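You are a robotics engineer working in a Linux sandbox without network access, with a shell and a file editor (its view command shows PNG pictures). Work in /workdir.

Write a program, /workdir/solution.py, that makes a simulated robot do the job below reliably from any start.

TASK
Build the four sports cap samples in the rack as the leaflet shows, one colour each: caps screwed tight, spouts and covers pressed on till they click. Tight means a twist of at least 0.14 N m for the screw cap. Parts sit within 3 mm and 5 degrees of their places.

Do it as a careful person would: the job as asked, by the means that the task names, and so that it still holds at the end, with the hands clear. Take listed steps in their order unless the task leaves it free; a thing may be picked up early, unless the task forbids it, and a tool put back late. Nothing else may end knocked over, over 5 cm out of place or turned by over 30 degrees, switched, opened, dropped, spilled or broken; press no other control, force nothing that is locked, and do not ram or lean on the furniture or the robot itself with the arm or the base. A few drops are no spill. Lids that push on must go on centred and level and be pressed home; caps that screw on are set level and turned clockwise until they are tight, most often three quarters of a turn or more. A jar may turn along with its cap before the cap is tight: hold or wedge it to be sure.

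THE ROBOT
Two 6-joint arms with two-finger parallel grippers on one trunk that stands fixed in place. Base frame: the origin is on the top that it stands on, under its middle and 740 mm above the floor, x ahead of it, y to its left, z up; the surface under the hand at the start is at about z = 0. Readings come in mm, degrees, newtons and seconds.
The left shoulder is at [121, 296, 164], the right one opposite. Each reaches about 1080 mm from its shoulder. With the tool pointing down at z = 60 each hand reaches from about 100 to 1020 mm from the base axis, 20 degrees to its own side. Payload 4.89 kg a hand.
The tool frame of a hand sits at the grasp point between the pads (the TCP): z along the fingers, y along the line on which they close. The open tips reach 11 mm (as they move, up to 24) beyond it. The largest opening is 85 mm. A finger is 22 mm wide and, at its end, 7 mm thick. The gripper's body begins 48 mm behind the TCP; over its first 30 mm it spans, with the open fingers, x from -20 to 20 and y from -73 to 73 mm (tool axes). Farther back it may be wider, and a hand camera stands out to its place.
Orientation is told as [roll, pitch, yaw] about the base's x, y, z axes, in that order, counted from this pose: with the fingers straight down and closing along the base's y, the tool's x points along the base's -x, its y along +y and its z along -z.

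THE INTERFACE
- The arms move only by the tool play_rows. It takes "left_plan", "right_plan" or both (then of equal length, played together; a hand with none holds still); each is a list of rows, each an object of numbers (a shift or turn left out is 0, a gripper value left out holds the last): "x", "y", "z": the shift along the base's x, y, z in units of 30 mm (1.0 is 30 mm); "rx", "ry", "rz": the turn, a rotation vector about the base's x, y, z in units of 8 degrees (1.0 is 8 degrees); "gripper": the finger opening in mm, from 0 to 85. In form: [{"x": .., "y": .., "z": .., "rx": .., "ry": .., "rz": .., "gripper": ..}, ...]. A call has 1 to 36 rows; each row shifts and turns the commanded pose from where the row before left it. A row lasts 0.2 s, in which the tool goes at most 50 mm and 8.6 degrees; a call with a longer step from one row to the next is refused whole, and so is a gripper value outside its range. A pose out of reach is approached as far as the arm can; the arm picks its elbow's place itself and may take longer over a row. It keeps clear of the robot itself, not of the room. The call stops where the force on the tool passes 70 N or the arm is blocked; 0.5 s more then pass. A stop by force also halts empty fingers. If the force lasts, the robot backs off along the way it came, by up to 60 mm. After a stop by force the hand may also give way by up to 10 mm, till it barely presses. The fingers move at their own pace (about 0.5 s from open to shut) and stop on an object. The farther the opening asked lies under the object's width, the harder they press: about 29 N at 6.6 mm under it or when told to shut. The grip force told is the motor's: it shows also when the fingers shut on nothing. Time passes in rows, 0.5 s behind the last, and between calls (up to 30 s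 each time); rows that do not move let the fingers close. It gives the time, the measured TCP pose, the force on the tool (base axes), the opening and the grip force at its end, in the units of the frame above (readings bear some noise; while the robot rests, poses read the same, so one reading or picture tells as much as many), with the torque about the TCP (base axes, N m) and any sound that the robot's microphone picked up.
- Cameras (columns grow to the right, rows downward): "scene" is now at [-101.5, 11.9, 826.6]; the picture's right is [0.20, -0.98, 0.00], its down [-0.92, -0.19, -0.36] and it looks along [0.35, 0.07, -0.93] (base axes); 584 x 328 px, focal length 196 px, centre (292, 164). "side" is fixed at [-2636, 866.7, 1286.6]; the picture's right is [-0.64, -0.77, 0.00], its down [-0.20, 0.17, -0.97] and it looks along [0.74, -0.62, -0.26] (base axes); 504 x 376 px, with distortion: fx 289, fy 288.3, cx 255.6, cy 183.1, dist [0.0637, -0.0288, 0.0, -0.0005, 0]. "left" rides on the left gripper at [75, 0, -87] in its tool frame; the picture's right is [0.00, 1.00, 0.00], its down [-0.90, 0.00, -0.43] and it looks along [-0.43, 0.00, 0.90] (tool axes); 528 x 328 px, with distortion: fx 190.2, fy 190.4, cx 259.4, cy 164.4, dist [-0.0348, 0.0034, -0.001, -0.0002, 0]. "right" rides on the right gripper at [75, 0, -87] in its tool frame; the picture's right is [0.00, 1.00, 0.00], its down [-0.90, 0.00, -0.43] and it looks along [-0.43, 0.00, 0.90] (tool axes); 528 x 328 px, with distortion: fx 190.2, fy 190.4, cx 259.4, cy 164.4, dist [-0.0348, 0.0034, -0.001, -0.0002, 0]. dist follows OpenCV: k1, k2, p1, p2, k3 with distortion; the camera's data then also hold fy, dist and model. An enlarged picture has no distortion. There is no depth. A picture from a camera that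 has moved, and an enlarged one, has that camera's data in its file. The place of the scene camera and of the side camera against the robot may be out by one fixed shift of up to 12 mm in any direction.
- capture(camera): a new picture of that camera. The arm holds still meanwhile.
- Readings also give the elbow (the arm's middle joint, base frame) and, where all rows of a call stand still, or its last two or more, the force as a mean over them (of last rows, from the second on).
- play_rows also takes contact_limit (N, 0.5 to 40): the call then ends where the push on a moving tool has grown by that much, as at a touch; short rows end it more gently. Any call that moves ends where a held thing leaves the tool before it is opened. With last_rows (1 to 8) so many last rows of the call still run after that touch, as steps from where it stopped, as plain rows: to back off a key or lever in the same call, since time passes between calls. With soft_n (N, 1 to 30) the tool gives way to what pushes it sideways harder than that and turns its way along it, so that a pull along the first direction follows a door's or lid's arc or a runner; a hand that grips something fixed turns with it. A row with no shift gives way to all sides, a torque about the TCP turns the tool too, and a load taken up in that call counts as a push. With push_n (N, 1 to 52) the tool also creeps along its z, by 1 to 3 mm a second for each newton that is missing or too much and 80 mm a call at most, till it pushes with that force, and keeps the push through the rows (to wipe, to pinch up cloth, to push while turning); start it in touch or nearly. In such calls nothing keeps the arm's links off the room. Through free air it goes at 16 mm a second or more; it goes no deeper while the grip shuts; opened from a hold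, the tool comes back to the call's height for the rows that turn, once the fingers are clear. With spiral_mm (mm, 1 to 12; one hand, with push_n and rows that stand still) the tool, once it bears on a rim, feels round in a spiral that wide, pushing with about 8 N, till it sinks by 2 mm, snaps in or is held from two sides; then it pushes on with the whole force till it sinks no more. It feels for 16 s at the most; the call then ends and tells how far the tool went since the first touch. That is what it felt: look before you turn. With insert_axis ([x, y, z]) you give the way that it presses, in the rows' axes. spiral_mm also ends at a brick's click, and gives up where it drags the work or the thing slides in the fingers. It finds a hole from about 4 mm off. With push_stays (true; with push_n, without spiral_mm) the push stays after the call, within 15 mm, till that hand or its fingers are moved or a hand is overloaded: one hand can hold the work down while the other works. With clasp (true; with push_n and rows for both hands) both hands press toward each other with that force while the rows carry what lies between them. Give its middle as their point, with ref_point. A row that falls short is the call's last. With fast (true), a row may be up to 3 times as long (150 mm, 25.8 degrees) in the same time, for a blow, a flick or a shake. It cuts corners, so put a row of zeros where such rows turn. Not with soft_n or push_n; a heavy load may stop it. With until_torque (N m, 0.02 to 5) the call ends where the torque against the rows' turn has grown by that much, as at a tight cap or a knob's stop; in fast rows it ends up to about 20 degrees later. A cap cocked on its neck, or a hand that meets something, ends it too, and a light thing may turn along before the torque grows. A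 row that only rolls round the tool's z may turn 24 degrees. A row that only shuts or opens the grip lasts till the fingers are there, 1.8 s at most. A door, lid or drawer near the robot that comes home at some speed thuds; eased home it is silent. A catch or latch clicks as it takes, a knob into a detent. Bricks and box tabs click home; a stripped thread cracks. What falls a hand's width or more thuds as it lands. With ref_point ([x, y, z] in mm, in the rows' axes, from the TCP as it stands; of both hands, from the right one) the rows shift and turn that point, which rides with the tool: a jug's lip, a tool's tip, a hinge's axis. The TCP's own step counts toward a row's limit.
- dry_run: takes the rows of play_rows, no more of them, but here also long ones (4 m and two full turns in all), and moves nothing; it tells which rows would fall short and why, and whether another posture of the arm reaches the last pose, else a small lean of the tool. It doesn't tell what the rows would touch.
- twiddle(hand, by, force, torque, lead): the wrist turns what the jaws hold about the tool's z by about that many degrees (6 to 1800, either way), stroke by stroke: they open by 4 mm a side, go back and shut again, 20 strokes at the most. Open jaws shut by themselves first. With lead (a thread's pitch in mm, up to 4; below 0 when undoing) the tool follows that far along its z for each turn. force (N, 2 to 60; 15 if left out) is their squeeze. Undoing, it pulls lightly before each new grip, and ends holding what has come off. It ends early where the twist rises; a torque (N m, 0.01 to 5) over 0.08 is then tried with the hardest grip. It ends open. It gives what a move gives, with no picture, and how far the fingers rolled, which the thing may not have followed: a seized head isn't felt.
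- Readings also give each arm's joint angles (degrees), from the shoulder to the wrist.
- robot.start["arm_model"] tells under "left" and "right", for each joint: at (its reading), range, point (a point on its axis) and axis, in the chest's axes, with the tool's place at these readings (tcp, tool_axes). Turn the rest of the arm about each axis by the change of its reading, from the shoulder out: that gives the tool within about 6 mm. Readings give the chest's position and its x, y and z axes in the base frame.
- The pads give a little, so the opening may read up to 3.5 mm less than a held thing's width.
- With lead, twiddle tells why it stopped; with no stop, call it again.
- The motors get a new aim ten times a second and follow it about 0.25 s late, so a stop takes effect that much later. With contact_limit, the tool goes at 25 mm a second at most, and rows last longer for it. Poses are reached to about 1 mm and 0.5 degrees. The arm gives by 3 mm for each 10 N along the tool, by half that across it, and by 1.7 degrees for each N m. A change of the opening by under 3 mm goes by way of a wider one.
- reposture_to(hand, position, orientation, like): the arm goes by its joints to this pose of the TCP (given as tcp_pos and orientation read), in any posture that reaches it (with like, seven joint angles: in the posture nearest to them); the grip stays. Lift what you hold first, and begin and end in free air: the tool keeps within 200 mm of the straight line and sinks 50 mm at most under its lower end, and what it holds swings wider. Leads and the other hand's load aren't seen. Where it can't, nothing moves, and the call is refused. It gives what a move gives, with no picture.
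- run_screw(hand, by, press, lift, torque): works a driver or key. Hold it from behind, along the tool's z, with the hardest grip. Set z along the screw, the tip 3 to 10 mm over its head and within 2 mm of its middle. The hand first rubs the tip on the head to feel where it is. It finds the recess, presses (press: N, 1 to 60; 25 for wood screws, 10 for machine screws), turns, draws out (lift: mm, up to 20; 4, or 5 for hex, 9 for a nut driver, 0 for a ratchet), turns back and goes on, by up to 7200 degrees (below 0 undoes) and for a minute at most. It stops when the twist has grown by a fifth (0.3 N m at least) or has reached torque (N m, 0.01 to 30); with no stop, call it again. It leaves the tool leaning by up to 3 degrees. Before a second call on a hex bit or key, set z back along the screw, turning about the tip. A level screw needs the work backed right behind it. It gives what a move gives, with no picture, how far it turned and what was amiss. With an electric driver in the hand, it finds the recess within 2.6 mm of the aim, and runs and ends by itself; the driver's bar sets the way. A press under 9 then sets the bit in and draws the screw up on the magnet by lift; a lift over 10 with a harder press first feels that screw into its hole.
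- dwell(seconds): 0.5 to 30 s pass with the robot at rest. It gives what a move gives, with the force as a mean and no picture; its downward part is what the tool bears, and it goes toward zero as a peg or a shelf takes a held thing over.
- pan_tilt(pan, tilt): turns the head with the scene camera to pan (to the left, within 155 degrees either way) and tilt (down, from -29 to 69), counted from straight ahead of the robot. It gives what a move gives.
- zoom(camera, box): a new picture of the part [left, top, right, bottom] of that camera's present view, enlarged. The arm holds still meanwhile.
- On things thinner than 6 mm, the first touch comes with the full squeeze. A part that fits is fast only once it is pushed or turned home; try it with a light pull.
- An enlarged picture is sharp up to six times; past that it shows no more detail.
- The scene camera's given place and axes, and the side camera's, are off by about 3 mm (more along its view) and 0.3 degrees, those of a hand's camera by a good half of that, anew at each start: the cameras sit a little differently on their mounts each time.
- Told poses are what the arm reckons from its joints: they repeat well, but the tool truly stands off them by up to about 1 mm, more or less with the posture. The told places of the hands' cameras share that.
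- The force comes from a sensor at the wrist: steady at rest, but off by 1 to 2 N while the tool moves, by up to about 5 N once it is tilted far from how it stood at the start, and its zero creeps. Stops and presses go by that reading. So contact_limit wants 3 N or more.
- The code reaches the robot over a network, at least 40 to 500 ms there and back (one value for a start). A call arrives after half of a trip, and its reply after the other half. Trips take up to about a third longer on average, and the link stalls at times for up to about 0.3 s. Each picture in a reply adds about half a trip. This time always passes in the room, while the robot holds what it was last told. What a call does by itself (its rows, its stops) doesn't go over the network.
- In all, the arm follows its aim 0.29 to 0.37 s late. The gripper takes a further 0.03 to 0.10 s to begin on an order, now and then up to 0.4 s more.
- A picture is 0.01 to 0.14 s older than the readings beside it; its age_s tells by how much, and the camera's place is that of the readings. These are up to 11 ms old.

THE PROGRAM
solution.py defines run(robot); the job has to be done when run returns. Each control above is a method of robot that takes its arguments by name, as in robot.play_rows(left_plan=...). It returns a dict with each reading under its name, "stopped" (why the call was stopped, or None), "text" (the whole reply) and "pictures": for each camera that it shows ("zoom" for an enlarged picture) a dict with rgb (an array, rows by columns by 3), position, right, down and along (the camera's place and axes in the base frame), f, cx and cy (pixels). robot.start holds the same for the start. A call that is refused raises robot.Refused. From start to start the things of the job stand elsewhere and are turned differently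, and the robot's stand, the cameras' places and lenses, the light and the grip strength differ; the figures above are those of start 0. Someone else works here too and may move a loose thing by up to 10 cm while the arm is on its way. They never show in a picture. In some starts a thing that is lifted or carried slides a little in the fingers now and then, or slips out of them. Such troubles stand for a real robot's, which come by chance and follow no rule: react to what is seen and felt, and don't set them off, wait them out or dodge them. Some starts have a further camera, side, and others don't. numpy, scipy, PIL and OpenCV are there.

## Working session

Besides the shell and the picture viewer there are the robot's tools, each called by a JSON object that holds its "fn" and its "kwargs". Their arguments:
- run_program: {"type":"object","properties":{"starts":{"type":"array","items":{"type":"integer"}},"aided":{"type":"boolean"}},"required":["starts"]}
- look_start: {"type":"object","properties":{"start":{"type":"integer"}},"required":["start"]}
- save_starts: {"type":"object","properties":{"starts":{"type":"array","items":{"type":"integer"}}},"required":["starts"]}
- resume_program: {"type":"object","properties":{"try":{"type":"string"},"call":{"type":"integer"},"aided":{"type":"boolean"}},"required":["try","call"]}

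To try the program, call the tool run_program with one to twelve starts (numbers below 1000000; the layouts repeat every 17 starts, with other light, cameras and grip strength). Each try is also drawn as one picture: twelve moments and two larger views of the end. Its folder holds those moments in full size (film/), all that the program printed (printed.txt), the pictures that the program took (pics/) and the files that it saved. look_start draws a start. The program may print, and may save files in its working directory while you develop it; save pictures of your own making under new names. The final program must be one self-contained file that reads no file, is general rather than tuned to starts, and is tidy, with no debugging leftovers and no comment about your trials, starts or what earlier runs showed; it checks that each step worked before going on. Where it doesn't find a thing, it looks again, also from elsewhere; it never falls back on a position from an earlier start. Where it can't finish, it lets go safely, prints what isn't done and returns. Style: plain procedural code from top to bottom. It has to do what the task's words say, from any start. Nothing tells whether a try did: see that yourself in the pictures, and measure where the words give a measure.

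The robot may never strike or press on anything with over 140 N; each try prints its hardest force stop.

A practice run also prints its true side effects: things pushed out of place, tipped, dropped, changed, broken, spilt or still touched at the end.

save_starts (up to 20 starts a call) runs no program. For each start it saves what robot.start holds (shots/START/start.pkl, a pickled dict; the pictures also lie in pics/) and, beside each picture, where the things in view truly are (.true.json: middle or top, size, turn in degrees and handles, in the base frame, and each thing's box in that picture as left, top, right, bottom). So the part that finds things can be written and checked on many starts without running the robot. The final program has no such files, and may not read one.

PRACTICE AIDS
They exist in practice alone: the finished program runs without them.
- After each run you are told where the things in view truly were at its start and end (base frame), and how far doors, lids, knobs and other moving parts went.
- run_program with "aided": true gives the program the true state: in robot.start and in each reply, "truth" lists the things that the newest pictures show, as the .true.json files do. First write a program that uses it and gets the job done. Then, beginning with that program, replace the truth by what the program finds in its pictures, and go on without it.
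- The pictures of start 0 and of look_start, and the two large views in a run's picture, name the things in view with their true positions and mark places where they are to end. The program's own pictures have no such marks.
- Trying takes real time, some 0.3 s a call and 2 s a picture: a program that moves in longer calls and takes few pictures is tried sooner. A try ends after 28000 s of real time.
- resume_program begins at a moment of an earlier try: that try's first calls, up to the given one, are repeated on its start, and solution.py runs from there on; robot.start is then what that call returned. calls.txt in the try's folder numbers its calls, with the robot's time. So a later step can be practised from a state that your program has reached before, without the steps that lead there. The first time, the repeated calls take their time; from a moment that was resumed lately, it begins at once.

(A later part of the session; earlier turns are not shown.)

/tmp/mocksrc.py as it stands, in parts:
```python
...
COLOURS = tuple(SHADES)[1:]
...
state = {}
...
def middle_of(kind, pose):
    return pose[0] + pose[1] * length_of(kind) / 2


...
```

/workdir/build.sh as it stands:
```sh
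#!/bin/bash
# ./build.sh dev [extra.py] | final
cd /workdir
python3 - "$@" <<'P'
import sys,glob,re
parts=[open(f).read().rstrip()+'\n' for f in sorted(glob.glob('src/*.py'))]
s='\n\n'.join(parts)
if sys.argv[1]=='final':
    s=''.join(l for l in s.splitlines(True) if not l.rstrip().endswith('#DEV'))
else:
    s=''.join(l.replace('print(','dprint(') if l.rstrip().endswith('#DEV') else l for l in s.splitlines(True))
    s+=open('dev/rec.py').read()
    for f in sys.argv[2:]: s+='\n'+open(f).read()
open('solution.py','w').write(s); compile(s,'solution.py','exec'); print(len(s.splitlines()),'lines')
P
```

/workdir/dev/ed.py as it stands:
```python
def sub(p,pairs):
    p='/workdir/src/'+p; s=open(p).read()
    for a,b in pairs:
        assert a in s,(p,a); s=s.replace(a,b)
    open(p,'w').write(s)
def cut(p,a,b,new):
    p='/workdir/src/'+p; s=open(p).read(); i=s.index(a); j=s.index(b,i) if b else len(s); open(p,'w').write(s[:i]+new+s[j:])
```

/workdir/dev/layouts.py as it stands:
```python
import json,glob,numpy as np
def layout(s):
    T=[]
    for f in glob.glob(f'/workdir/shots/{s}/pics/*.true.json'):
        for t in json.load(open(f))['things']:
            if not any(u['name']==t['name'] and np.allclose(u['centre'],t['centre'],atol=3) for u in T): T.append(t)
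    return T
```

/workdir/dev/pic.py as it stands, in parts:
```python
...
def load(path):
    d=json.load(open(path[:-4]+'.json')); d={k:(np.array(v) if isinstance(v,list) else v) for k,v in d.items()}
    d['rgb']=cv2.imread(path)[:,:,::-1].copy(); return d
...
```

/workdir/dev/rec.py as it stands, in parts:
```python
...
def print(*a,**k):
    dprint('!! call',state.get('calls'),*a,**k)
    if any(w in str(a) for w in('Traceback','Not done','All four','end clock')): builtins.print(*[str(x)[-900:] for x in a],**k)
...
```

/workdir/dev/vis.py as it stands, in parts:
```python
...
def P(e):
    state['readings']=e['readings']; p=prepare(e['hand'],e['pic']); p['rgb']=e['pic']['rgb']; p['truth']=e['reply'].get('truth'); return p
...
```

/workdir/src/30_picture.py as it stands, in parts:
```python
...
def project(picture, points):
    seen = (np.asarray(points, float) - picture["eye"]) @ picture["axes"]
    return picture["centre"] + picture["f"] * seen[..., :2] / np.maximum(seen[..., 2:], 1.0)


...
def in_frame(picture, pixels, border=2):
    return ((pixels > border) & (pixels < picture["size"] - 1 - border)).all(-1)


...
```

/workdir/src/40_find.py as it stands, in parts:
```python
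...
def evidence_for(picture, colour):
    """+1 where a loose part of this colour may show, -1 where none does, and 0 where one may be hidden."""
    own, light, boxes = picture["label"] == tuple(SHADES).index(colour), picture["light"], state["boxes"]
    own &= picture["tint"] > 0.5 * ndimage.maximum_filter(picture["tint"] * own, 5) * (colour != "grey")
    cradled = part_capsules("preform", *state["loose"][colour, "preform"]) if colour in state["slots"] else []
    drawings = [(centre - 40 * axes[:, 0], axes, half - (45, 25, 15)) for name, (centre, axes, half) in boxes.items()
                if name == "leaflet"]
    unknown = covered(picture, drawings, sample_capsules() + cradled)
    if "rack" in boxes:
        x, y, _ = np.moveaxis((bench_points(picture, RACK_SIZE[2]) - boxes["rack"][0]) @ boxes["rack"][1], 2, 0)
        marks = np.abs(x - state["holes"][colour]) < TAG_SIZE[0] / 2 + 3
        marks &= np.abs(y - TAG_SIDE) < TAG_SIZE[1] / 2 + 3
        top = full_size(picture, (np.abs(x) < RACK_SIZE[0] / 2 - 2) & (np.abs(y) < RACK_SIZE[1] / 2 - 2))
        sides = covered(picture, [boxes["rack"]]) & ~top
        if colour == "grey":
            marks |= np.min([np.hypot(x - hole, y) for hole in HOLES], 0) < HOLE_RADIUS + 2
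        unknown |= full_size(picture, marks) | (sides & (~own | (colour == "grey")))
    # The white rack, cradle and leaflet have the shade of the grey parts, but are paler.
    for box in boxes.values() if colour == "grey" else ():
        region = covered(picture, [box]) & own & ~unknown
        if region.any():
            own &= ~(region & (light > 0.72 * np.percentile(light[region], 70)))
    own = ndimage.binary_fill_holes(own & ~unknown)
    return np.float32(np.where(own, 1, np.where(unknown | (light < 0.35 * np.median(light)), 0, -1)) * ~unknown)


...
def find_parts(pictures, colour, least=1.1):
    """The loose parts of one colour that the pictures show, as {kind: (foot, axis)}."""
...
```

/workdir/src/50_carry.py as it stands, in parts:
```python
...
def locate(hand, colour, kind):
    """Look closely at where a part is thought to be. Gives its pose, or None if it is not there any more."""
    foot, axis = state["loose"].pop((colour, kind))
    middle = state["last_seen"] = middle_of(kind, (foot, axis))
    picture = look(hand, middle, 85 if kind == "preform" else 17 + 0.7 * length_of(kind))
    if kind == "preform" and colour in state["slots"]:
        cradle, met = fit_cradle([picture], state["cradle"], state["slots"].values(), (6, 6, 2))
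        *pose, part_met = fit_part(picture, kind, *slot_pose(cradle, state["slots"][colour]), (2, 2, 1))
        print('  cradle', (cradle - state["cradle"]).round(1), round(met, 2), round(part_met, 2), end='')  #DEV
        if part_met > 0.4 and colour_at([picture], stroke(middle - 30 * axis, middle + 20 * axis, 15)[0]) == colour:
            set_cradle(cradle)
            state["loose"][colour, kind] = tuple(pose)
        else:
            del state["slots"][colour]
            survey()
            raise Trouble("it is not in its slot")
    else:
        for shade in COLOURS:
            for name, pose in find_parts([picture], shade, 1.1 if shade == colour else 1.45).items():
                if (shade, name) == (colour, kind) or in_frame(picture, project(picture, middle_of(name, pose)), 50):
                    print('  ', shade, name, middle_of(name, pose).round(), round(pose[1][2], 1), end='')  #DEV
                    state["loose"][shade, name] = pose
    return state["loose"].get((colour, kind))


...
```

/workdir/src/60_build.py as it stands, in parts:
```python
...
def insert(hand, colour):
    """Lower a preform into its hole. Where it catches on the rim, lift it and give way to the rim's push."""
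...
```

```bash
cd /workdir && ls runs/034_start340/ && grep -H "!! call\|HEARD" runs/034_*/dev.txt | grep -v "All four\|end clock" | cut -c1-220; cat dev/t_sum.py; sed -n 1,30p runs/034_start340/printed.txt | cut -c1-300
```

```text
calls.txt
dev.txt
film
film.png
log.pkl
pics
printed.txt
solution.py
runs/034_start340/dev.txt:!! call 40 red preform: stopped in row 7 (left hand): the held thing left the tool; the commanded pose is now the measured one
runs/034_start340/dev.txt:!! call 64 red preform: things are not where they were
runs/034_start340/dev.txt:!! call 72 red preform: stopped in row 1 (left hand): the held thing left the tool; the commanded pose is now the measured one
runs/034_start340/dev.txt:!! call 206 red cap: things are not where they were
runs/034_start340/dev.txt:!! call 246 grey cap: things are not where they were
runs/034_start340/dev.txt:!! call 440 grey spout: things are not where they were
runs/034_start340/dev.txt:!! call 491 grey spout: the fingers did not get it
runs/034_start340/dev.txt:!! call 494 grey spout: things are not where they were
runs/034_start340/dev.txt:!! call 546 red cover: things are not where they were
runs/034_start340/dev.txt:!! call 590 grey cover: things are not where they were
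runs/034_start341/dev.txt:!! call 120 red cap: things are not where they were
runs/034_start341/dev.txt:!! call 161 grey cap: things are not where they were
runs/034_start341/dev.txt:!! call 296 red spout: things are not where they were
runs/034_start341/dev.txt:!! call 319 grey spout: things are not where they were
runs/034_start341/dev.txt:!! call 387 red cover: things are not where they were
runs/034_start341/dev.txt:!! call 410 grey cover: things are not where they were
runs/034_start342/dev.txt:!! call 117 red cap: things are not where they were
runs/034_start342/dev.txt:!! call 160 grey cap: things are not where they were
runs/034_start342/dev.txt:!! call 405 red cover: things are not where they were
runs/034_start342/dev.txt:!! call 430 grey cover: things are not where they were
runs/034_start343/dev.txt:!! call 324 red spout: things are not where they were
runs/034_start343/dev.txt:!! call 347 grey spout: things are not where they were
runs/034_start343/dev.txt:!! call 448 red cover: things are not where they were
runs/034_start343/dev.txt:!! call 473 grey cover: things are not where they were
runs/034_start343/dev.txt:!! call 523 yellow cover: the fingers did not get it
runs/034_start343/dev.txt:!! call 526 yellow cover: things are not where they were
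runs/034_start347/dev.txt:!! call 124 red cap: things are not where they were
runs/034_start347/dev.txt:!! call 167 grey cap: things are not where they were
runs/034_start347/dev.txt:!! call 313 red spout: things are not where they were
runs/034_start347/dev.txt:== blue spout 790.7   blue spout [ 224. -243.    9.] 1.0  width 18.5 lean 0 0 38.0   HEARD thud call 343
runs/034_start347/dev.txt:!! call 343 blue spout: stopped in row 8 (left hand): the held thing left the tool; the commanded pose is now the measured one
runs/034_start347/dev.txt:!! call 416 grey spout: things are not where they were
runs/034_start350/dev.txt:!! call 293 red spout: things are not where they were
runs/034_start350/dev.txt:!! call 316 grey spout: things are not where they were
runs/034_start350/dev.txt:!! call 374 red cover: things are not where they were
runs/034_start350/dev.txt:!! call 397 grey cover: things are not where they were
runs/034_start351/dev.txt:!! call 120 red cap: things are not where they were
runs/034_start351/dev.txt:!! call 258 grey cap: things are not where they were
runs/034_start351/dev.txt:!! call 363 red spout: things are not where they were
runs/034_start351/dev.txt:!! call 386 grey spout: things are not where they were
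runs/034_start351/dev.txt:!! call 469 red cover: things are not where they were
runs/034_start351/dev.txt:!! call 512 grey cover: things are not where they were
runs/034_start352/dev.txt:!! call 84 yellow preform: stopped in row 7 (left hand): the held thing left the tool; the commanded pose is now the measured one
runs/034_start352/dev.txt:!! call 99 yellow preform: the fingers did not get it
runs/034_start352/dev.txt:!! call 107 yellow preform: the fingers did not get it
runs/034_start352/dev.txt:== grey preform 333.7  cradle [-0.5 -0.  -0.7] 0.62 0.71  width 22.8 lean 50 0 42.0   HEARD thud call 151
runs/034_start352/dev.txt:!! call 151 grey preform: stopped in row 22 (left hand): the held thing left the tool; the commanded pose is now the measured one
runs/034_start352/dev.txt:!! call 344 red spout: things are not where they were
runs/034_start352/dev.txt:!! call 391 grey spout: things are not where they were
runs/034_start352/dev.txt:!! call 442 red cover: things are not where they were
runs/034_start352/dev.txt:!! call 467 grey cover: things are not where they were
runs/034_start353/dev.txt:!! call 286 red spout: things are not where they were
runs/034_start353/dev.txt:!! call 310 grey spout: things are not where they were
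runs/034_start355/dev.txt:== grey preform 241.5  cradle [-0.1  0.3 -0.6] 0.62 0.69  width 22.8 lean 60 0 42.0   HEARD thud, thud call 111
runs/034_start355/dev.txt:!! call 111 grey preform: stopped in row 19 (left hand): the held thing left the tool; the commanded pose is now the measured one
runs/034_start355/dev.txt:!! call 120 grey preform: things are not where they were
runs/034_start355/dev.txt:!! call 123 grey preform: things are not where they were
runs/034_start355/dev.txt:!! call 226 red cap: things are not where they were
runs/034_start355/dev.txt:!! call 266 grey cap: things are not where they were
runs/034_start355/dev.txt:!! call 422 red cover: things are not where they were
runs/034_start355/dev.txt:!! call 468 grey cover: things are not where they were
runs/034_start356/dev.txt:!! call 283 red spout: things are not where they were
runs/034_start356/dev.txt:!! call 327 grey spout: things are not where they were
runs/034_start356/dev.txt:!! call 377 red cover: things are not where they were
runs/034_start356/dev.txt:!! call 422 grey cover: things are not where they were
import sys,re,glob,itertools
for d in sorted(sum([glob.glob('/workdir/runs/'+a+'*') for a in sys.argv[1:]],[])):
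    print('#',d.split('/')[-1]); s=open(d+'/dev.txt').read(); ok=0
    for blk in s.split('\n== ')[1:]:
        head=' '.join(blk.split()[:2]); ev=[]
        for m in re.finditer(r'DROP at (\[[^\]]*\])|!! call (\d+) (?:\w+ \w+|clearing the hands|survey): (.*)|width ([\d.]+) lean (-?\d+) (-?\d+) ([\d.]+)',blk):
            if m[1]: ev.append(('D'+','.join(re.findall(r'-?\d+',m[1])),''))
            elif m[2]:
                if m[3]!='dropped': ev.append((m[3].replace('it is ','').replace('the ','')[:34],m[2]))
            else: ev.append(('g%s'%m[5]+('c' if float(m[7])-float(m[4])<14 else '')+('!' if float(m[4])<5 else ''),''))
        if len(ev)<=1: ok+=1; continue
        out=[]
        for k,g in itertools.groupby(ev,key=lambda e:e[0]):
            g=list(g); out.append(k+('@'+g[0][1] if g[0][1] else '')+('x%d'%len(g) if len(g)>1 else ''))
        print(' ',head,':','; '.join(out)[:330])
    print('  plain',ok)
All four samples are built.
end clock 1352.6 calls 619 cpu 102
```

View /workdir/runs/034_start340/film.png

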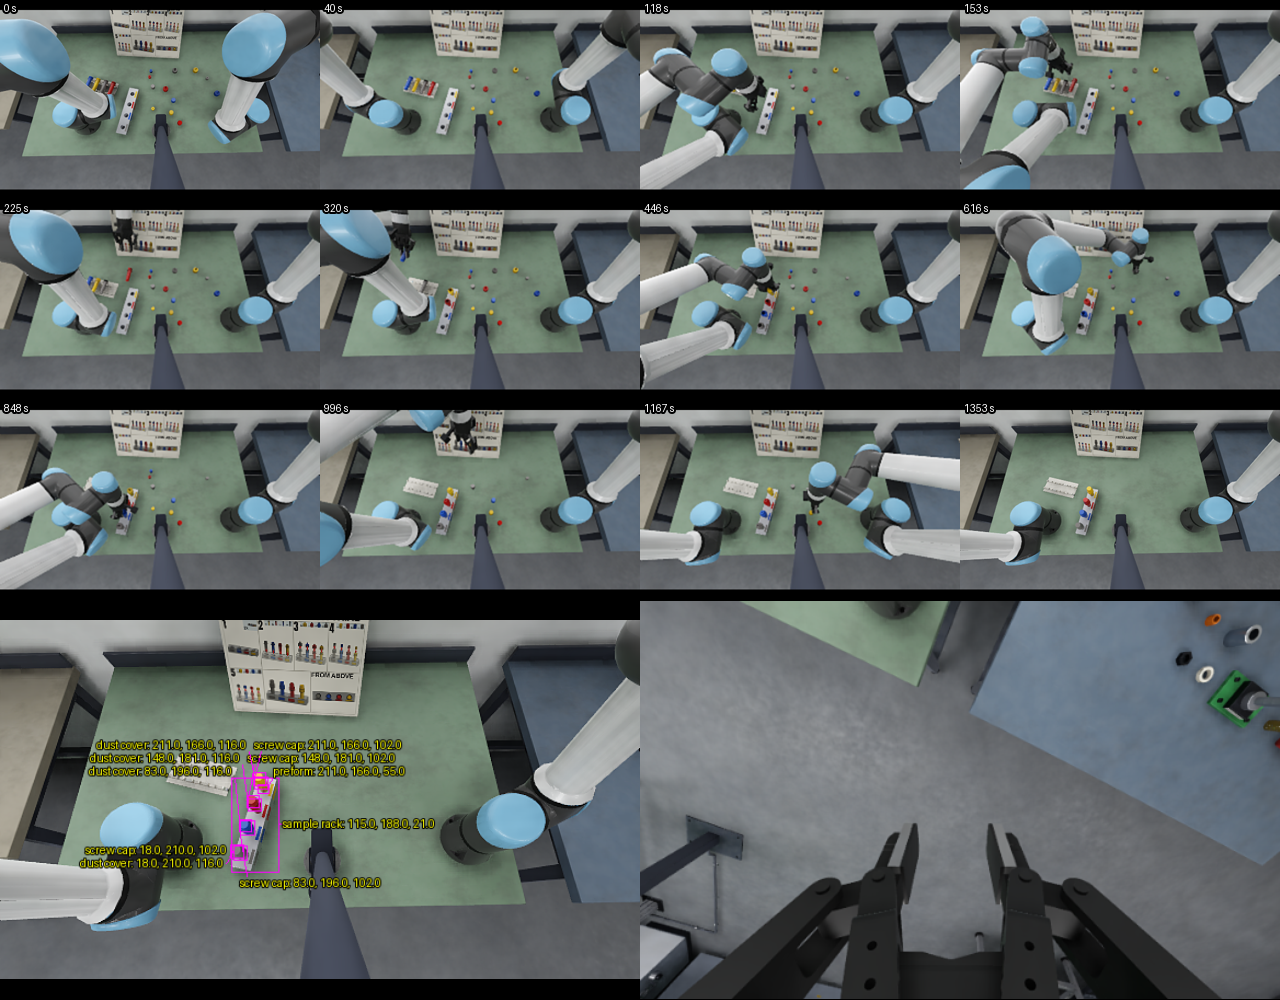

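```bash
cd /workdir && grep -v "wedge" runs/034_start341/dev.txt | cut -c1-260 | head -60
```

```text
missing []
== red preform 67.0calibrate left 3 [ 3.6  -0.21 -0.35 -0.52 -0.16 -0.01] 0.93
  cradle [-1.1 -1.5  0.2] 0.59 0.64  width 22.8 lean 50 0 42.0   rack [0.2 0.4 0.2] 0.91  foot 18.3  [-2.2  0.8  1.4]   rack [-0.1  0.7 -0. ] 0.8  sample [-0.5 -1.8 -1.4] 0.73
== blue preform 155.8  cradle [-0.   2.  -0.3] 0.61 0.61  width 22.8 lean 50 0 42.0   rack [-0.7 -1.3  0.2] 0.94  foot 19.4  [ 0.8  0.2 -0.2]   rack [-0.1 -0.1  0.2] 0.73  sample [ 0.4 -1.  -0.8] 0.78
== grey preform 197.6  cradle [ 0.2 -0.3  0. ] 0.61 0.67  width 22.8 lean 50 0 42.0   rack [ 0.3  0.3 -0.1] 0.93  foot 19.6  [2.6 0.7 0.6]   rack [-0.2 -0.2  0.1] 0.75  sample [ 0.6 -0.2 -0.9] 0.84
== yellow preform 237.4  cradle [ 0.1 -0.4  0.4] 0.54 0.75  width 22.8 lean 50 0 42.0   rack [ 1.   0.8 -0.4] 0.91  foot 19.8  [-2.2  0.3  1.4]   rack [-0.3  0.4  0. ] 0.74  sample [-0.3 -0.6 -0.8] 0.81
== red cap 280.1   grey cap [414. 109.  17.] 1.0   red cap [414. 109.  17.] 1.0
!! call 120 red cap: things are not where they were
   grey cap [414. 108.  17.] 1.0   red cap [414. 108.  17.] 1.0  width 33.6 lean 0 0 52.5   held [ 0.4  0.7 -0.2 -0.9] 0.85 2  rack [ 0.4 -1.1 -0.2] 0.81  sample [ 1.   0.2 -0.7] 0.84  foot 88.8 stopped  [-1.1  0.7  1.5] 
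== grey cap 377.9
!! call 161 grey cap: things are not where they were
   grey cap [ 315. -114.   17.] 1.0   grey cap [ 315. -114.   17.] 1.0  width 33.1 lean 0 0 52.5   held [ 0.5  0.5 -0.1 -1. ] 0.85 2  rack [-0.3 -0.6  0. ] 0.9  sample [-0.2 -0.4 -0.3] 0.86  foot 88.9 stopped  [0.  0.5 1.5] 
== blue cap 501.2   blue cap [ 246. -120.   17.] 1.0  width 33.6 lean 0 0 52.5   held [ 0.5  0.2 -0.2 -1.3] 0.62 29  rack [-0.1  0.6 -0. ] 0.91  sample [ 0.1 -0.6 -0.6] 0.85  foot 89.2 stopped  [-0.1  1.1  1.7] 
== yellow cap 598.0   yellow cap [ 292. -252.   17.] 1.0  width 33.6 lean 0 0 52.5   held [ 0.4  0.1  0.  -1.3] 0.61 29  rack [0.1 0.4 0.2] 0.79  sample [ 0.4  0.4 -0.6] 0.8  foot 89.2 stopped  [-1.5  1.5  1.3] 
== red spout 689.3   grey spout [310. -49.   9.] 1.0   red spout [310. -49.   9.] 1.0
!! call 296 red spout: things are not where they were
   grey spout [310. -49.   9.] 1.0   red spout [310. -49.   9.] 1.0  width 18.8 lean 0 0 38.0   held [ 0.4  0.7 -0.3 -0.9] 0.95 2  rack [-1.3  0.1  0.2] 0.88  sample [ 0.2 -0.4 -0.5] 0.62  foot 103.4  [-2.5  1.2 14.2] snap  rack [ 0.1  0.1 -0.1] 0.71  sample [
== grey spout 726.6   grey spout [257. -56.   9.] 1.0
!! call 319 grey spout: things are not where they were
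   grey spout [257. -56.   9.] 1.0  width 18.8 lean 0 0 38.0   held [ 0.2  0.9  0.1 -0.9] 0.88 2  rack [ 0.2  0.1 -0.1] 0.99  sample [ 0.  -0.  -0.3] 0.79  foot 103.2  [-1.1  1.6 10.8] snap  rack [-0.  -0.1 -0. ] 0.91  sample [-0.3  0.3  0.6] 0.83
== blue spout 764.7   blue spout [ 174. -179.    9.] 1.0  width 18.4 lean 0 0 38.0   held [ 0.6  0.5 -0.3 -0.9] 0.92 2  rack [-0.2 -0.1  0.1] 0.89  sample [ 0.  -0.4 -0.4] 0.7  foot 103.2  [-1.8  1.7 14.4] snap  rack [ 0.1 -0.3 -0. ] 0.8  sample [-0.3  0.2  0.
== yellow spout 802.8   yellow spout [  55. -165.    9.] 1.0  width 18.8 lean 0 0 38.0   held [ 0.5  0.5  0.  -0.9] 0.91 2  rack [-0.   0.6 -0. ] 0.83  sample [-1.4  1.7 -0.2] 0.64  foot 102.9  [-2.1  1.1 10.1] snap  rack [-0.1  0.1 -0.1] 0.79  sample [-0.4 -0
== red cover 840.5   grey cover [ 354. -182.   12.] 1.0   red cover [ 354. -182.   12.] 1.0
!! call 387 red cover: things are not where they were
   grey cover [ 354. -182.   12.] 1.0   red cover [ 354. -182.   12.] 1.0  width 26.8 lean 0 0 46.5   held [ 0.9  0.3 -0.9 -0.8] 0.82 2  rack [ 0.3 -0.2  0.1] 0.94  sample [-0.6  0.5 -0.2] 0.84  foot 103.4  [-2.1  1.8 13.9] snap  rack [-0.3  0.1 -0. ] 0.76  sa
== grey cover 881.5
!! call 410 grey cover: things are not where they were
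   grey cover [ 383. -366.   12.] 1.0   grey cover [ 383. -365.   12.] 1.0  width 27.6 lean 0 0 46.5   held [ 0.5  0.7 -0.2 -0.9] 0.85 2  rack [ 0.1 -0.2 -0. ] 0.99  sample [-0.2  0.1  0. ] 0.8  foot 103.5  [-1.7  1.7  8.4] snap  rack [-0.  -0.1 -0.1] 0.91  sa
== blue cover 941.0   blue cover [ 495. -227.   12.] 1.0  width 27.1 lean 0 0 46.5   held [ 0.9  0.5 -0.4 -0.8] 0.88 2  rack [0.1 0.1 0.1] 0.95  sample [-0.2  0.4 -0.1] 0.8  foot 103.5  [-0.4  2.4 13.5] snap  rack [0.1 0.1 0.1] 0.85  sample [-0.1  0.3  0.3] 0.
== yellow cover 979.6   yellow cover [ 137. -309.   12.] 1.0  width 27.6 lean 30 0 46.5    yellow cover [210.  -1.  12.] 1.0  width 27.6 lean 0 0 46.5   held [ 1.   0.1 -0.8 -0.8] 0.88 2  rack [-0.3 -0.2  0.1] 0.88  sample [-0.3 -0.2  0. ] 0.87  foot 103.8  [-
!! call 498 All four samples are built.
!! call 498 end clock 1052.0 calls 498 cpu 83
```

```bash
cd /workdir && python3 dev/t_sum.py 034 | sed 's/things are not where y were/moved/g; s/things are not where they were/moved/g' | grep -v "^  [a-z]* [a-z]* : moved@[0-9]*; g0$"; cat dev/t_pics.py; cat dev/logs.py
```

```text
# 034_start340
  red preform : g50; stopped in row 7 (left hand): held@40; g87c; moved@64; g56; stopped in row 1 (left hand): held@72; g57
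  grey spout : moved@440; g0!; fingers did not get it@491; moved@494; g0
  plain 10
# 034_start341
  yellow cover : g30; g0
  plain 9
# 034_start342
  red spout : g30; g0
  plain 11
# 034_start343
  yellow cover : g0!; fingers did not get it@523; moved@526; g0
  plain 11
# 034_start347
  blue spout : g0; stopped in row 8 (left hand): held@343; g135; g44; g0
  grey spout : moved@416; g15; g0
  plain 11
# 034_start350
  plain 12
# 034_start351
  grey cap : moved@258; g15; g0
  plain 10
# 034_start352
  yellow preform : g50; stopped in row 7 (left hand): held@84; g66c; fingers did not get it@99; g75c; fingers did not get it@107; g75c; g46
  grey preform : g50; stopped in row 22 (left hand): hel@151; g47
  yellow cover : g15; g0
  plain 9
# 034_start353
  plain 14
# 034_start354
  red spout : g30; g0
  plain 15
# 034_start355
  grey preform : g60; stopped in row 19 (left hand): hel@111; moved@120x2; g47
  plain 11
# 034_start356
  plain 12
# try:call ... -> the first picture at or after each call
import sys; sys.path.insert(0,'/workdir/dev')
from logs import *
ims=[]; C={}
for a in sys.argv[1:]:
    t,cs=a.split(':'); L=C.setdefault(t,None) or pickle.load(open(glob.glob('/workdir/runs/'+t.replace('_','_start'))[0]+'/log.pkl','rb')); C[t]=L
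    for c in cs.split(','):
        e=next(e for e in L if e['call']>=int(c)); im=cv2.imdecode(e['reply']['pictures']['zoom']['rgb'],1).copy()
        cv2.putText(im,'%s c%d %s'%(t,e['call'],e['tag'][2]),(2,14),0,.55,(255,0,255),2); ims.append(im)
mont(ims,4,scale=.75)
import pickle,cv2,numpy as np,glob,sys
sys.path.insert(0,'/workdir/dev')
from layouts import layout
def load_log(d):
    L=pickle.load(open(d+'/log.pkl','rb'))
    for e in L:
        for p in e['reply']['pictures'].values(): p['rgb']=cv2.imdecode(p['rgb'],1); e['pic']=p
    return L
def all_truth(L,s):
    T=layout(s%17)
    for e in L:
        for t in e['reply'].get('truth',[]):
            if not any(u['name']==t['name'] and np.allclose(u['centre'],t['centre'],atol=4) for u in T): T.append(t)
    return T
def mont(ims,cols,out='/workdir/pics/m.png',scale=1):
    ims=[cv2.resize(i if i.ndim==3 else np.dstack([i]*3),None,fx=scale,fy=scale,interpolation=cv2.INTER_AREA if scale<1 else cv2.INTER_CUBIC) for i in ims]
    h=max(i.shape[0] for i in ims); w=max(i.shape[1] for i in ims); rows=(len(ims)+cols-1)//cols
    W=np.zeros((rows*h,cols*w,3),np.uint8)
    for j,i in enumerate(ims): W[j//cols*h:j//cols*h+i.shape[0],j%cols*w:j%cols*w+i.shape[1]]=i
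    cv2.imwrite(out,W[:,:,::-1])
```

```bash
cd /workdir && cat dev/vis.py | head -40; cat dev/t_find.py; ls -la /tmp/data.pkl; cat dev/mkdata.py | head -50
```

```text
import sys; sys.path.insert(0,'/workdir/dev')
from logs import *
import os
for f in sorted(os.listdir('/workdir/src')):
    if f.endswith('.py'): exec(compile(open('/workdir/src/'+f).read(),f,'exec'))
NOM=np.r_[75,0,-87,Rotation.from_matrix(np.array([[0,1,0],[-0.9028,0,-0.4301],[-0.4301,0,0.9028]]).T).as_rotvec(degrees=True)]
state['mount']={h:NOM.copy() for h in HANDS}
def P(e):
    state['readings']=e['readings']; p=prepare(e['hand'],e['pic']); p['rgb']=e['pic']['rgb']; p['truth']=e['reply'].get('truth'); return p
def overlay(pic,edges,scale=2,im=None,col=(255,0,255)):
    if im is None: im=cv2.resize(pic['rgb'],None,fx=scale,fy=scale,interpolation=cv2.INTER_CUBIC)
    pts,_,vis=edges; px=project(pic,pts); vis=vis&~hidden(pic['eye'],pts,pic['robot'])
    for x,y in (px[vis]+.5)*scale-.5: cv2.circle(im,(int(x*8),int(y*8)),7,col,-1,cv2.LINE_AA,3)
    return im
def crop(im,pic,P3,r,scale):
    x,y=((project(pic,P3)+.5)*scale).astype(int); im=cv2.copyMakeBorder(im,r,r,r,r,0); return im[y:y+2*r,x:x+2*r]
import sys,time,collections; sys.path.insert(0,'/workdir/dev')
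from vis import *
import multiprocessing as mp
D=pickle.load(open('/tmp/data.pkl','rb'))
def setup(x):
    e=x['e']; state.update(copy.deepcopy(e['state'])); p0=e['reply']['pictures']['zoom']; e=dict(e,pic=dict(p0,rgb=cv2.imdecode(p0['rgb'],1))); p=P(e)
    c=np.array(x['t']['centre']); r=x['scale']*8; a,b=x['px']
    lab=p['label'][int(b-r):int(b+r)+1,int(a-r):int(a+r)+1].ravel(); n=np.bincount(lab,minlength=5).astype(float); n[0]=0; n[1]*=.4; col=tuple(SHADES)[n.argmax()]
    state['loose'].pop((col,x['kind']),None); state['held']=None
    if x['kind']=='preform': state['slots'].pop(col,None)
    state['slots']={c:v for c,v in state['slots'].items() if (c,'preform') in state['loose']}
    return p,col,c
import copy
def one(i):
    x=D[i]; p,col,c=setup(x); t=time.time(); f=find_parts([p],col); t=time.time()-t
    G=sorted([g for g in state['guesses'] if np.hypot(*(middle_of(g[1],g[2:4])-c)[:2])<30],key=lambda g:-g[0])
    good=lambda k,po: k==x['kind'] and np.linalg.norm(middle_of(k,po)-c)<(6 if x['scale']>1.6 else 12) and abs(np.degrees(np.arccos(np.clip(po[1][2],-1,1)))-x['t']['tilt'])<12
    ok=x['kind'] in f and good(x['kind'],f[x['kind']])
    right=[g for g in G if good(g[1],g[2:4])]; wrong=[g for g in G if not good(g[1],g[2:4])]
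    s=lambda g:'%s %.0f z%.0f s%.2f m%.2f'%(g[1],np.degrees(np.arccos(np.clip(g[3][2],-1,1))),middle_of(g[1],g[2:4])[2],g[4],g[5])
    tr=[np.array(u['centre']) for u in p['truth']]
    false=[(k,middle_of(k,po).round().tolist()) for k,po in f.items() if min(np.linalg.norm(middle_of(k,po)-u) for u in tr)>25]
    return dict(i=i,ok=ok,t=t,col=col,f=f,false=false,margin=(right[0][0] if right else 0)-(wrong[0][0] if wrong else 0),score=right[0][0] if right else 0,err=(middle_of(x['kind'],f[x['kind']])-c) if ok else None,
        txt='%d %s %s %s z%d t%d sc%.1f | %s | %s'%(i,x['run'][4:].replace('start',''),col,x['kind'],c[2],x['t']['tilt'],x['scale'],s(right[0]) if right else '-',s(wrong[0]) if wrong else '-'))
if __name__=='__main__':
    sel=[i for i,x in enumerate(D) if eval(sys.argv[1])] if len(sys.argv)>1 else range(len(D))
    R=mp.Pool(2).map(one,sel,4); pickle.dump(R,open('/tmp/res.pkl','wb'))
    grp=collections.defaultdict(list)
    for r in R: x=D[r['i']]; grp[x['kind'],x['usual'],x['scale']>1.6].append(r)
    for k,g in sorted(grp.items()):
        E=np.array([r['err'] for r in g if r['ok']]+[[0,0,0]])
        print(k,'%d/%d'%(sum(r['ok'] for r in g),len(g)),'t %.1f'%np.mean([r['t'] for r in g]),'margin',np.percentile([r['margin'] for r in g if r['ok']] or [0],[0,10,50]).round(2),'score',np.percentile([r['score'] for r in g if r['ok']] or [0],[0,10,50]).round(2),'err',np.abs(E).max(0).round(1),'false',sum(len(r['false']) for r in g))
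    n=0
    for r in R:
        if not r['ok'] and n<45: print(r['txt']); n+=1
-rw-r--r-- 1 agent agent 92458348 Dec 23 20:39 /tmp/data.pkl
# dataset of close pictures with an unusual resting part
import sys,json,collections; sys.path.insert(0,'dev')
from vis import *
NM={'preform':'preform','screw cap':'cap','spout':'spout','dust cover':'cover'}
D=[]
for d in sorted(glob.glob('runs/028_*')+glob.glob('runs/032_*')):
    L=pickle.load(open(d+'/log.pkl','rb')); seen=collections.Counter()
    for e in L:
        if 'rack' not in e['state']['boxes']: continue
        p=e['reply']['pictures']['zoom']; eye=np.array(p['position']); A=np.array([p['right'],p['down'],p['along']]).T
        for t in e['reply'].get('truth',[]):
            if t['name'] in NM and t['centre'][2]<70:
                up={'preform':(90,24),'screw cap':(0,17),'spout':(0,9),'dust cover':(0,12)}[t['name']]
                usual=abs(t['tilt']-up[0])<3 and abs(t['centre'][2]-up[1])<1.5
                if t['name']=='preform' and (t['tilt']<8 or usual): continue
                c=(np.array(t['centre'])-eye)@A; px=np.array([p['cx'],p['cy']])+p['f']*c[:2]/c[2]; scale=p['f']/c[2]; m=scale*(50 if t['name']=='preform' else 20)
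                if c[2]<0 or px.min()<m or px[0]>528-m or px[1]>328-m: continue
                k=(t['name'],*(np.array(t['centre'])/15).round().astype(int)[:2],round(t['tilt']/5),e['tag'][2],e['tag'][1])
                if e['tag'][2] not in('locate','search') and e['tag'][1]!='survey': continue
                if usual and e['tag'][2]!='locate': continue
                seen[k]+=1
                if seen[k]<=(1 if usual else 3): D.append(dict(run=d[5:],e=e,t=t,kind=NM[t['name']],usual=usual,scale=scale,px=px))
pickle.dump(D,open('/tmp/data.pkl','wb'))
print(collections.Counter((x['kind'],x['usual'],x['e']['tag'][2] if x['e']['tag'][1]!='survey' else 'survey') for x in D))
```

```bash
cd /workdir && export OMP_NUM_THREADS=1 OPENBLAS_NUM_THREADS=1 && cat > /tmp/e2.py <<'E'
import sys; sys.path.insert(0,'/workdir/dev')
from ed import sub
sub('40_find.py',[('''    own = ndimage.binary_fill_holes(own & ~unknown)
''','''    # Highlights and hollows belong to the part, but a patch of another bright colour does not.
    own = ndimage.binary_fill_holes(own & ~unknown) & (own | (picture["label"] < 2))
''')])
E
cat > dev/t_multi.py <<'E'
# all colours in every locate/search picture of some runs: report detections that contradict the part's place
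import sys,copy; sys.path.insert(0,'/workdir/dev')
from vis import *
import multiprocessing as mp
def one(d):
    L=pickle.load(open(d+'/log.pkl','rb')); out=[]; n=0
    for e in L:
        if e['tag'][2]!='locate' or 'rack' not in e['state']['boxes']: continue
        c,k=e['note']
        state.update(copy.deepcopy(e['state']))
        if k=='preform' and c in state['slots']: continue
        p0=e['reply']['pictures']['zoom']; p=P(dict(e,pic=dict(p0,rgb=cv2.imdecode(p0['rgb'],1)))); n+=1
        F=[(s,name,middle_of(name,po),po[1][2]) for s in COLOURS for name,po in find_parts([p],s,1.1 if s==c else 1.45).items() if (s,name)==(c,k) or in_frame(p,project(p,middle_of(name,po)),50)]
        if [(f[0],f[1]) for f in F]!=[(c,k)]: out.append('%s c%d want %s %s at %s: %s'%(d[-12:],e['call'],c,k,state['last_seen'].round(),[(s,name,m.round().tolist(),round(z,1)) for s,name,m,z in F]))
    return n,out
if __name__=='__main__':
    R=mp.Pool(2).map(one,sorted(sum([glob.glob('/workdir/runs/'+a+'*') for a in sys.argv[1:]],[])),1)
    print(sum(r[0] for r in R),'pictures',sum(len(r[1]) for r in R),'odd')
    for r in R:
        for l in r[1]: print(l.replace('np.float64',''))
E
python3 /tmp/e2.py && time python3 dev/t_multi.py 034
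```

```text
247 pictures 31 odd
034_start340 c64 want red preform at [360. 180.  16.]: [('red', 'spout', [342.0, 66.0, 9.0], (1.0)), ('red', 'preform', [358.0, 175.0, 14.0], (0.1))]
034_start340 c67 want red preform at [358. 175.  14.]: [('red', 'spout', [342.0, 66.0, 9.0], (1.0)), ('red', 'preform', [358.0, 175.0, 14.0], (0.1))]
034_start340 c78 want red preform at [356. 202.  14.]: [('red', 'spout', [342.0, 66.0, 9.0], (1.0)), ('red', 'preform', [357.0, 201.0, 14.0], (0.1))]
034_start340 c246 want grey cap at [256. -32.  17.]: []
034_start340 c398 want red spout at [342.  66.   9.]: [('blue', 'spout', [385.0, 59.0, 9.0], (1.0)), ('red', 'spout', [342.0, 67.0, 9.0], (1.0))]
034_start340 c440 want grey spout at [342.  67.   9.]: []
034_start340 c494 want grey spout at [ 326. -300.    9.]: []
034_start340 c590 want grey cover at [  44. -107.   12.]: []
034_start341 c161 want grey cap at [414. 108.  17.]: []
034_start341 c410 want grey cover at [ 354. -182.   12.]: []
034_start342 c160 want grey cap at [366.  94.  17.]: []
034_start342 c430 want grey cover at [ 193. -133.   12.]: []
034_start343 c347 want grey spout at [ 478. -148.    9.]: []
034_start343 c473 want grey cover at [303.  -1.  12.]: []
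034_start343 c526 want yellow cover at [426. -92.  12.]: []
034_start347 c167 want grey cap at [331.  45.  17.]: []
034_start347 c416 want grey spout at [522. -19.   9.]: []
034_start350 c316 want grey spout at [385.  99.   9.]: []
034_start350 c397 want grey cover at [404.  -1.  12.]: []
034_start351 c258 want grey cap at [379. 133.  17.]: []
034_start351 c386 want grey spout at [149.  47.   9.]: []
034_start351 c512 want grey cover at [ 362. -233.   12.]: []
034_start352 c391 want grey spout at [246. -96.   9.]: []
034_start352 c467 want grey cover at [395.  10.  12.]: []
034_start353 c310 want grey spout at [336. -66.   9.]: []
034_start355 c120 want grey preform at [482. 133.  14.]: [('grey', 'preform', [482.0, 134.0, 14.0], (0.1)), ('red', 'cap', [478.0, 1.0, 17.0], (1.0))]
034_start355 c123 want grey preform at [482. 134.  14.]: [('grey', 'preform', [482.0, 134.0, 14.0], (0.1)), ('red', 'cap', [478.0, 1.0, 17.0], (1.0))]
034_start355 c266 want grey cap at [478.   3.  17.]: []
034_start355 c468 want grey cover at [ 198. -284.   12.]: []
034_start356 c327 want grey spout at [ 334. -115.    9.]: []
034_start356 c422 want grey cover at [180. -19.  12.]: []
real	2m13.619s
user	3m49.943s
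sys	0m14.837s
```

```bash
cd /workdir && cat > dev/t_caps.py <<'E'
import sys,re,glob
for d in sorted(sum([glob.glob('/workdir/runs/'+a+'*') for a in sys.argv[1:]],[])):
    s=open(d+'/dev.txt').read(); o=[]
    for blk in s.split('\n== ')[1:]:
        if blk.split()[1]!='cap': continue
        st=re.findall(r'wedge \[[^\]]*\] (\d+) j6 \S+ -> \[[^\]]*\] (\d+) h (\S+) (\S+) ?(.{0,15})',blk)
        tot=sum(int(x[1]) for x in st)
        o.append('%d:'%tot+','.join(x[1]+('T' if 'torq' in x[4] or 'orque' in x[4] else '') for x in st[-4:])+'(%d)'%len(st))
    print(d[-12:],' | '.join(o))
E
python3 dev/t_caps.py 034; grep -m3 wedge runs/034_start341/dev.txt | cut -c1-200; grep -h "snap\|foot" runs/034_*/dev.txt | grep "^== [a-z]* \(spout\|cover\)\|^   [a-z]* \(spout\|cover\)" | grep -c snap; grep -h "foot" runs/034_*/dev.txt | grep "^== [a-z]* \(spout\|cover\)\|^   [a-z]* \(spout\|cover\)" | grep -vc snap
```

```text
034_start340 692:331,330,9T,22T(4) | 626:330,292T,4T(3) | 626:119,120,49T,4T(8) | 642:150,144,54T,12T(6)
034_start341 639:336,299T,4T(3) | 668:330,330,5T,3T(4) | 667:330,330,5T,2T(4) | 662:330,296T,36T(3)
034_start342 646:331,312T,3T(3) | 632:330,300T,2T(3) | 639:330,306T,3T(3) | 652:330,295T,27T(3)
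034_start343 650:324,321T,5T(3) | 777:330,330,9T,108T(4) | 639:312,323T,4T(3) | 622:306,312T,4T(3)
034_start347 675:330,336,7T,2T(4) | 668:330,330,6T,2T(4) | 691:330,330,25T,6T(4) | 632:336,292T,4T(3)
034_start350 621:336,282T,3T(3) | 631:330,299T,2T(3) | 629:330,297T,2T(3) | 631:330,298T,3T(3)
034_start351 630:330,290T,10T(3) | 634:330,301T,3T(3) | 677:180,337,2T,2T(5) | 664:264,270,127T,3T(4)
034_start352 629:329,298T,2T(3) | 667:330,330,2T,5T(4) | 624:330,292T,2T(3) | 634:282,330,20T,2T(4)
034_start353 630:330,298T,2T(3) | 643:330,311T,2T(3) | 643:330,311T,2T(3) | 632:330,300T,2T(3)
034_start354 636:330,304T,2T(3) | 636:330,302T,4T(3) | 633:330,300T,3T(3) | 997:8T,324,2T,3T(6)
034_start355 635:330,303T,2T(3) | 635:336,295T,4T(3) | 633:330,300T,3T(3) | 731:324,294T,113T(3)
034_start356 626:336,288T,2T(3) | 624:330,292T,2T(3) | 634:330,300T,4T(3) | 707:336,330,38T,3T(4)
  wedge [-5.4  4.8  9.8] 340 j6 168.6 -> [-6.3  5.   8.2] 336 h 88.8 85.1 
  wedge [3.7 0.  7.9] 340 j6 171.5 -> [0.9 1.5 0.7] 299 h 86.0 83.7  the torque gre
  wedge [-5.   3.4  6.9] 335 j6 168.3 -> [-2.8  0.3  0.3] 4 h 85.0 84.3 the torque grew  rack [-0.2  0.2 -0.1] 0.62  sample [-0.1  0.6 -1.7] 0.71
96
1
```

View /workdir/runs/034_start352/film.png

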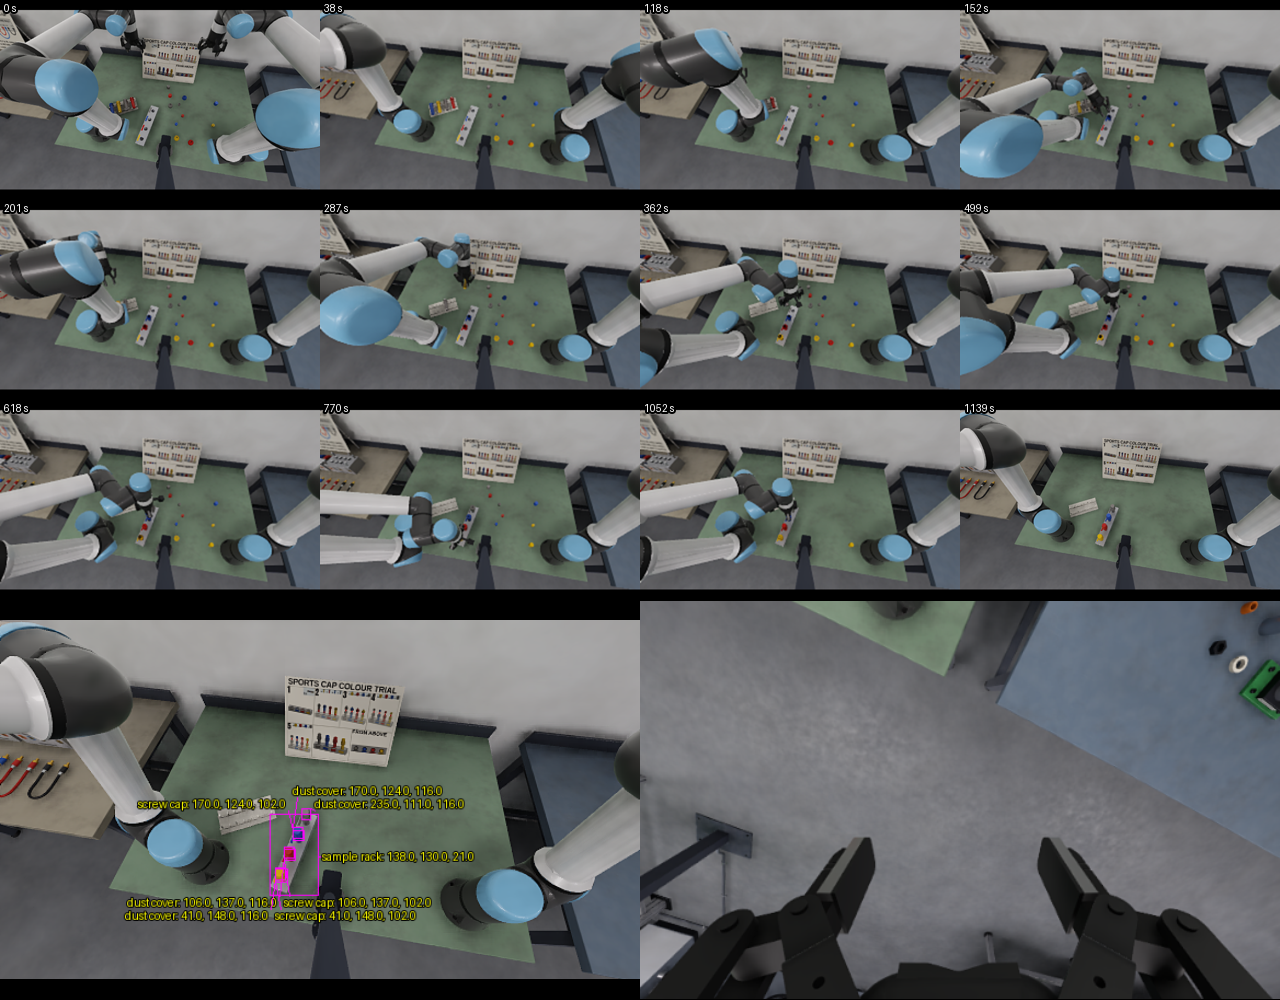

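```bash
cd /workdir && grep -h "foot" runs/034_*/dev.txt | grep "^== [a-z]* \(spout\|cover\)\|^   [a-z]* \(spout\|cover\)" | grep -v snap | cut -c1-250; cp -r src dev/src_035 && ./build.sh final && grep -n "DEV\|dprint\|pickle\|open(" solution.py; grep -n "print(" solution.py
```

```text
   grey spout [342.  66.   9.] 1.0   red spout [342.  66.   9.] 1.0   red preform [357. 201.  14.] 0.1   red preform [357. 201.  14.] 0.1  width 22.8 lean 57 0 42.0   rack [ 0.4 -1.3 -0.4] 0.95  foot 19.5  [-0.8  0.  -3.5]   rack [-0.1  0.3  0. ] 0.7
1874 lines
1795:        print(f"{name}: {trouble}")
1874:    print("Not done: " + ", ".join(left_over) if left_over else "All four samples are built.")
```

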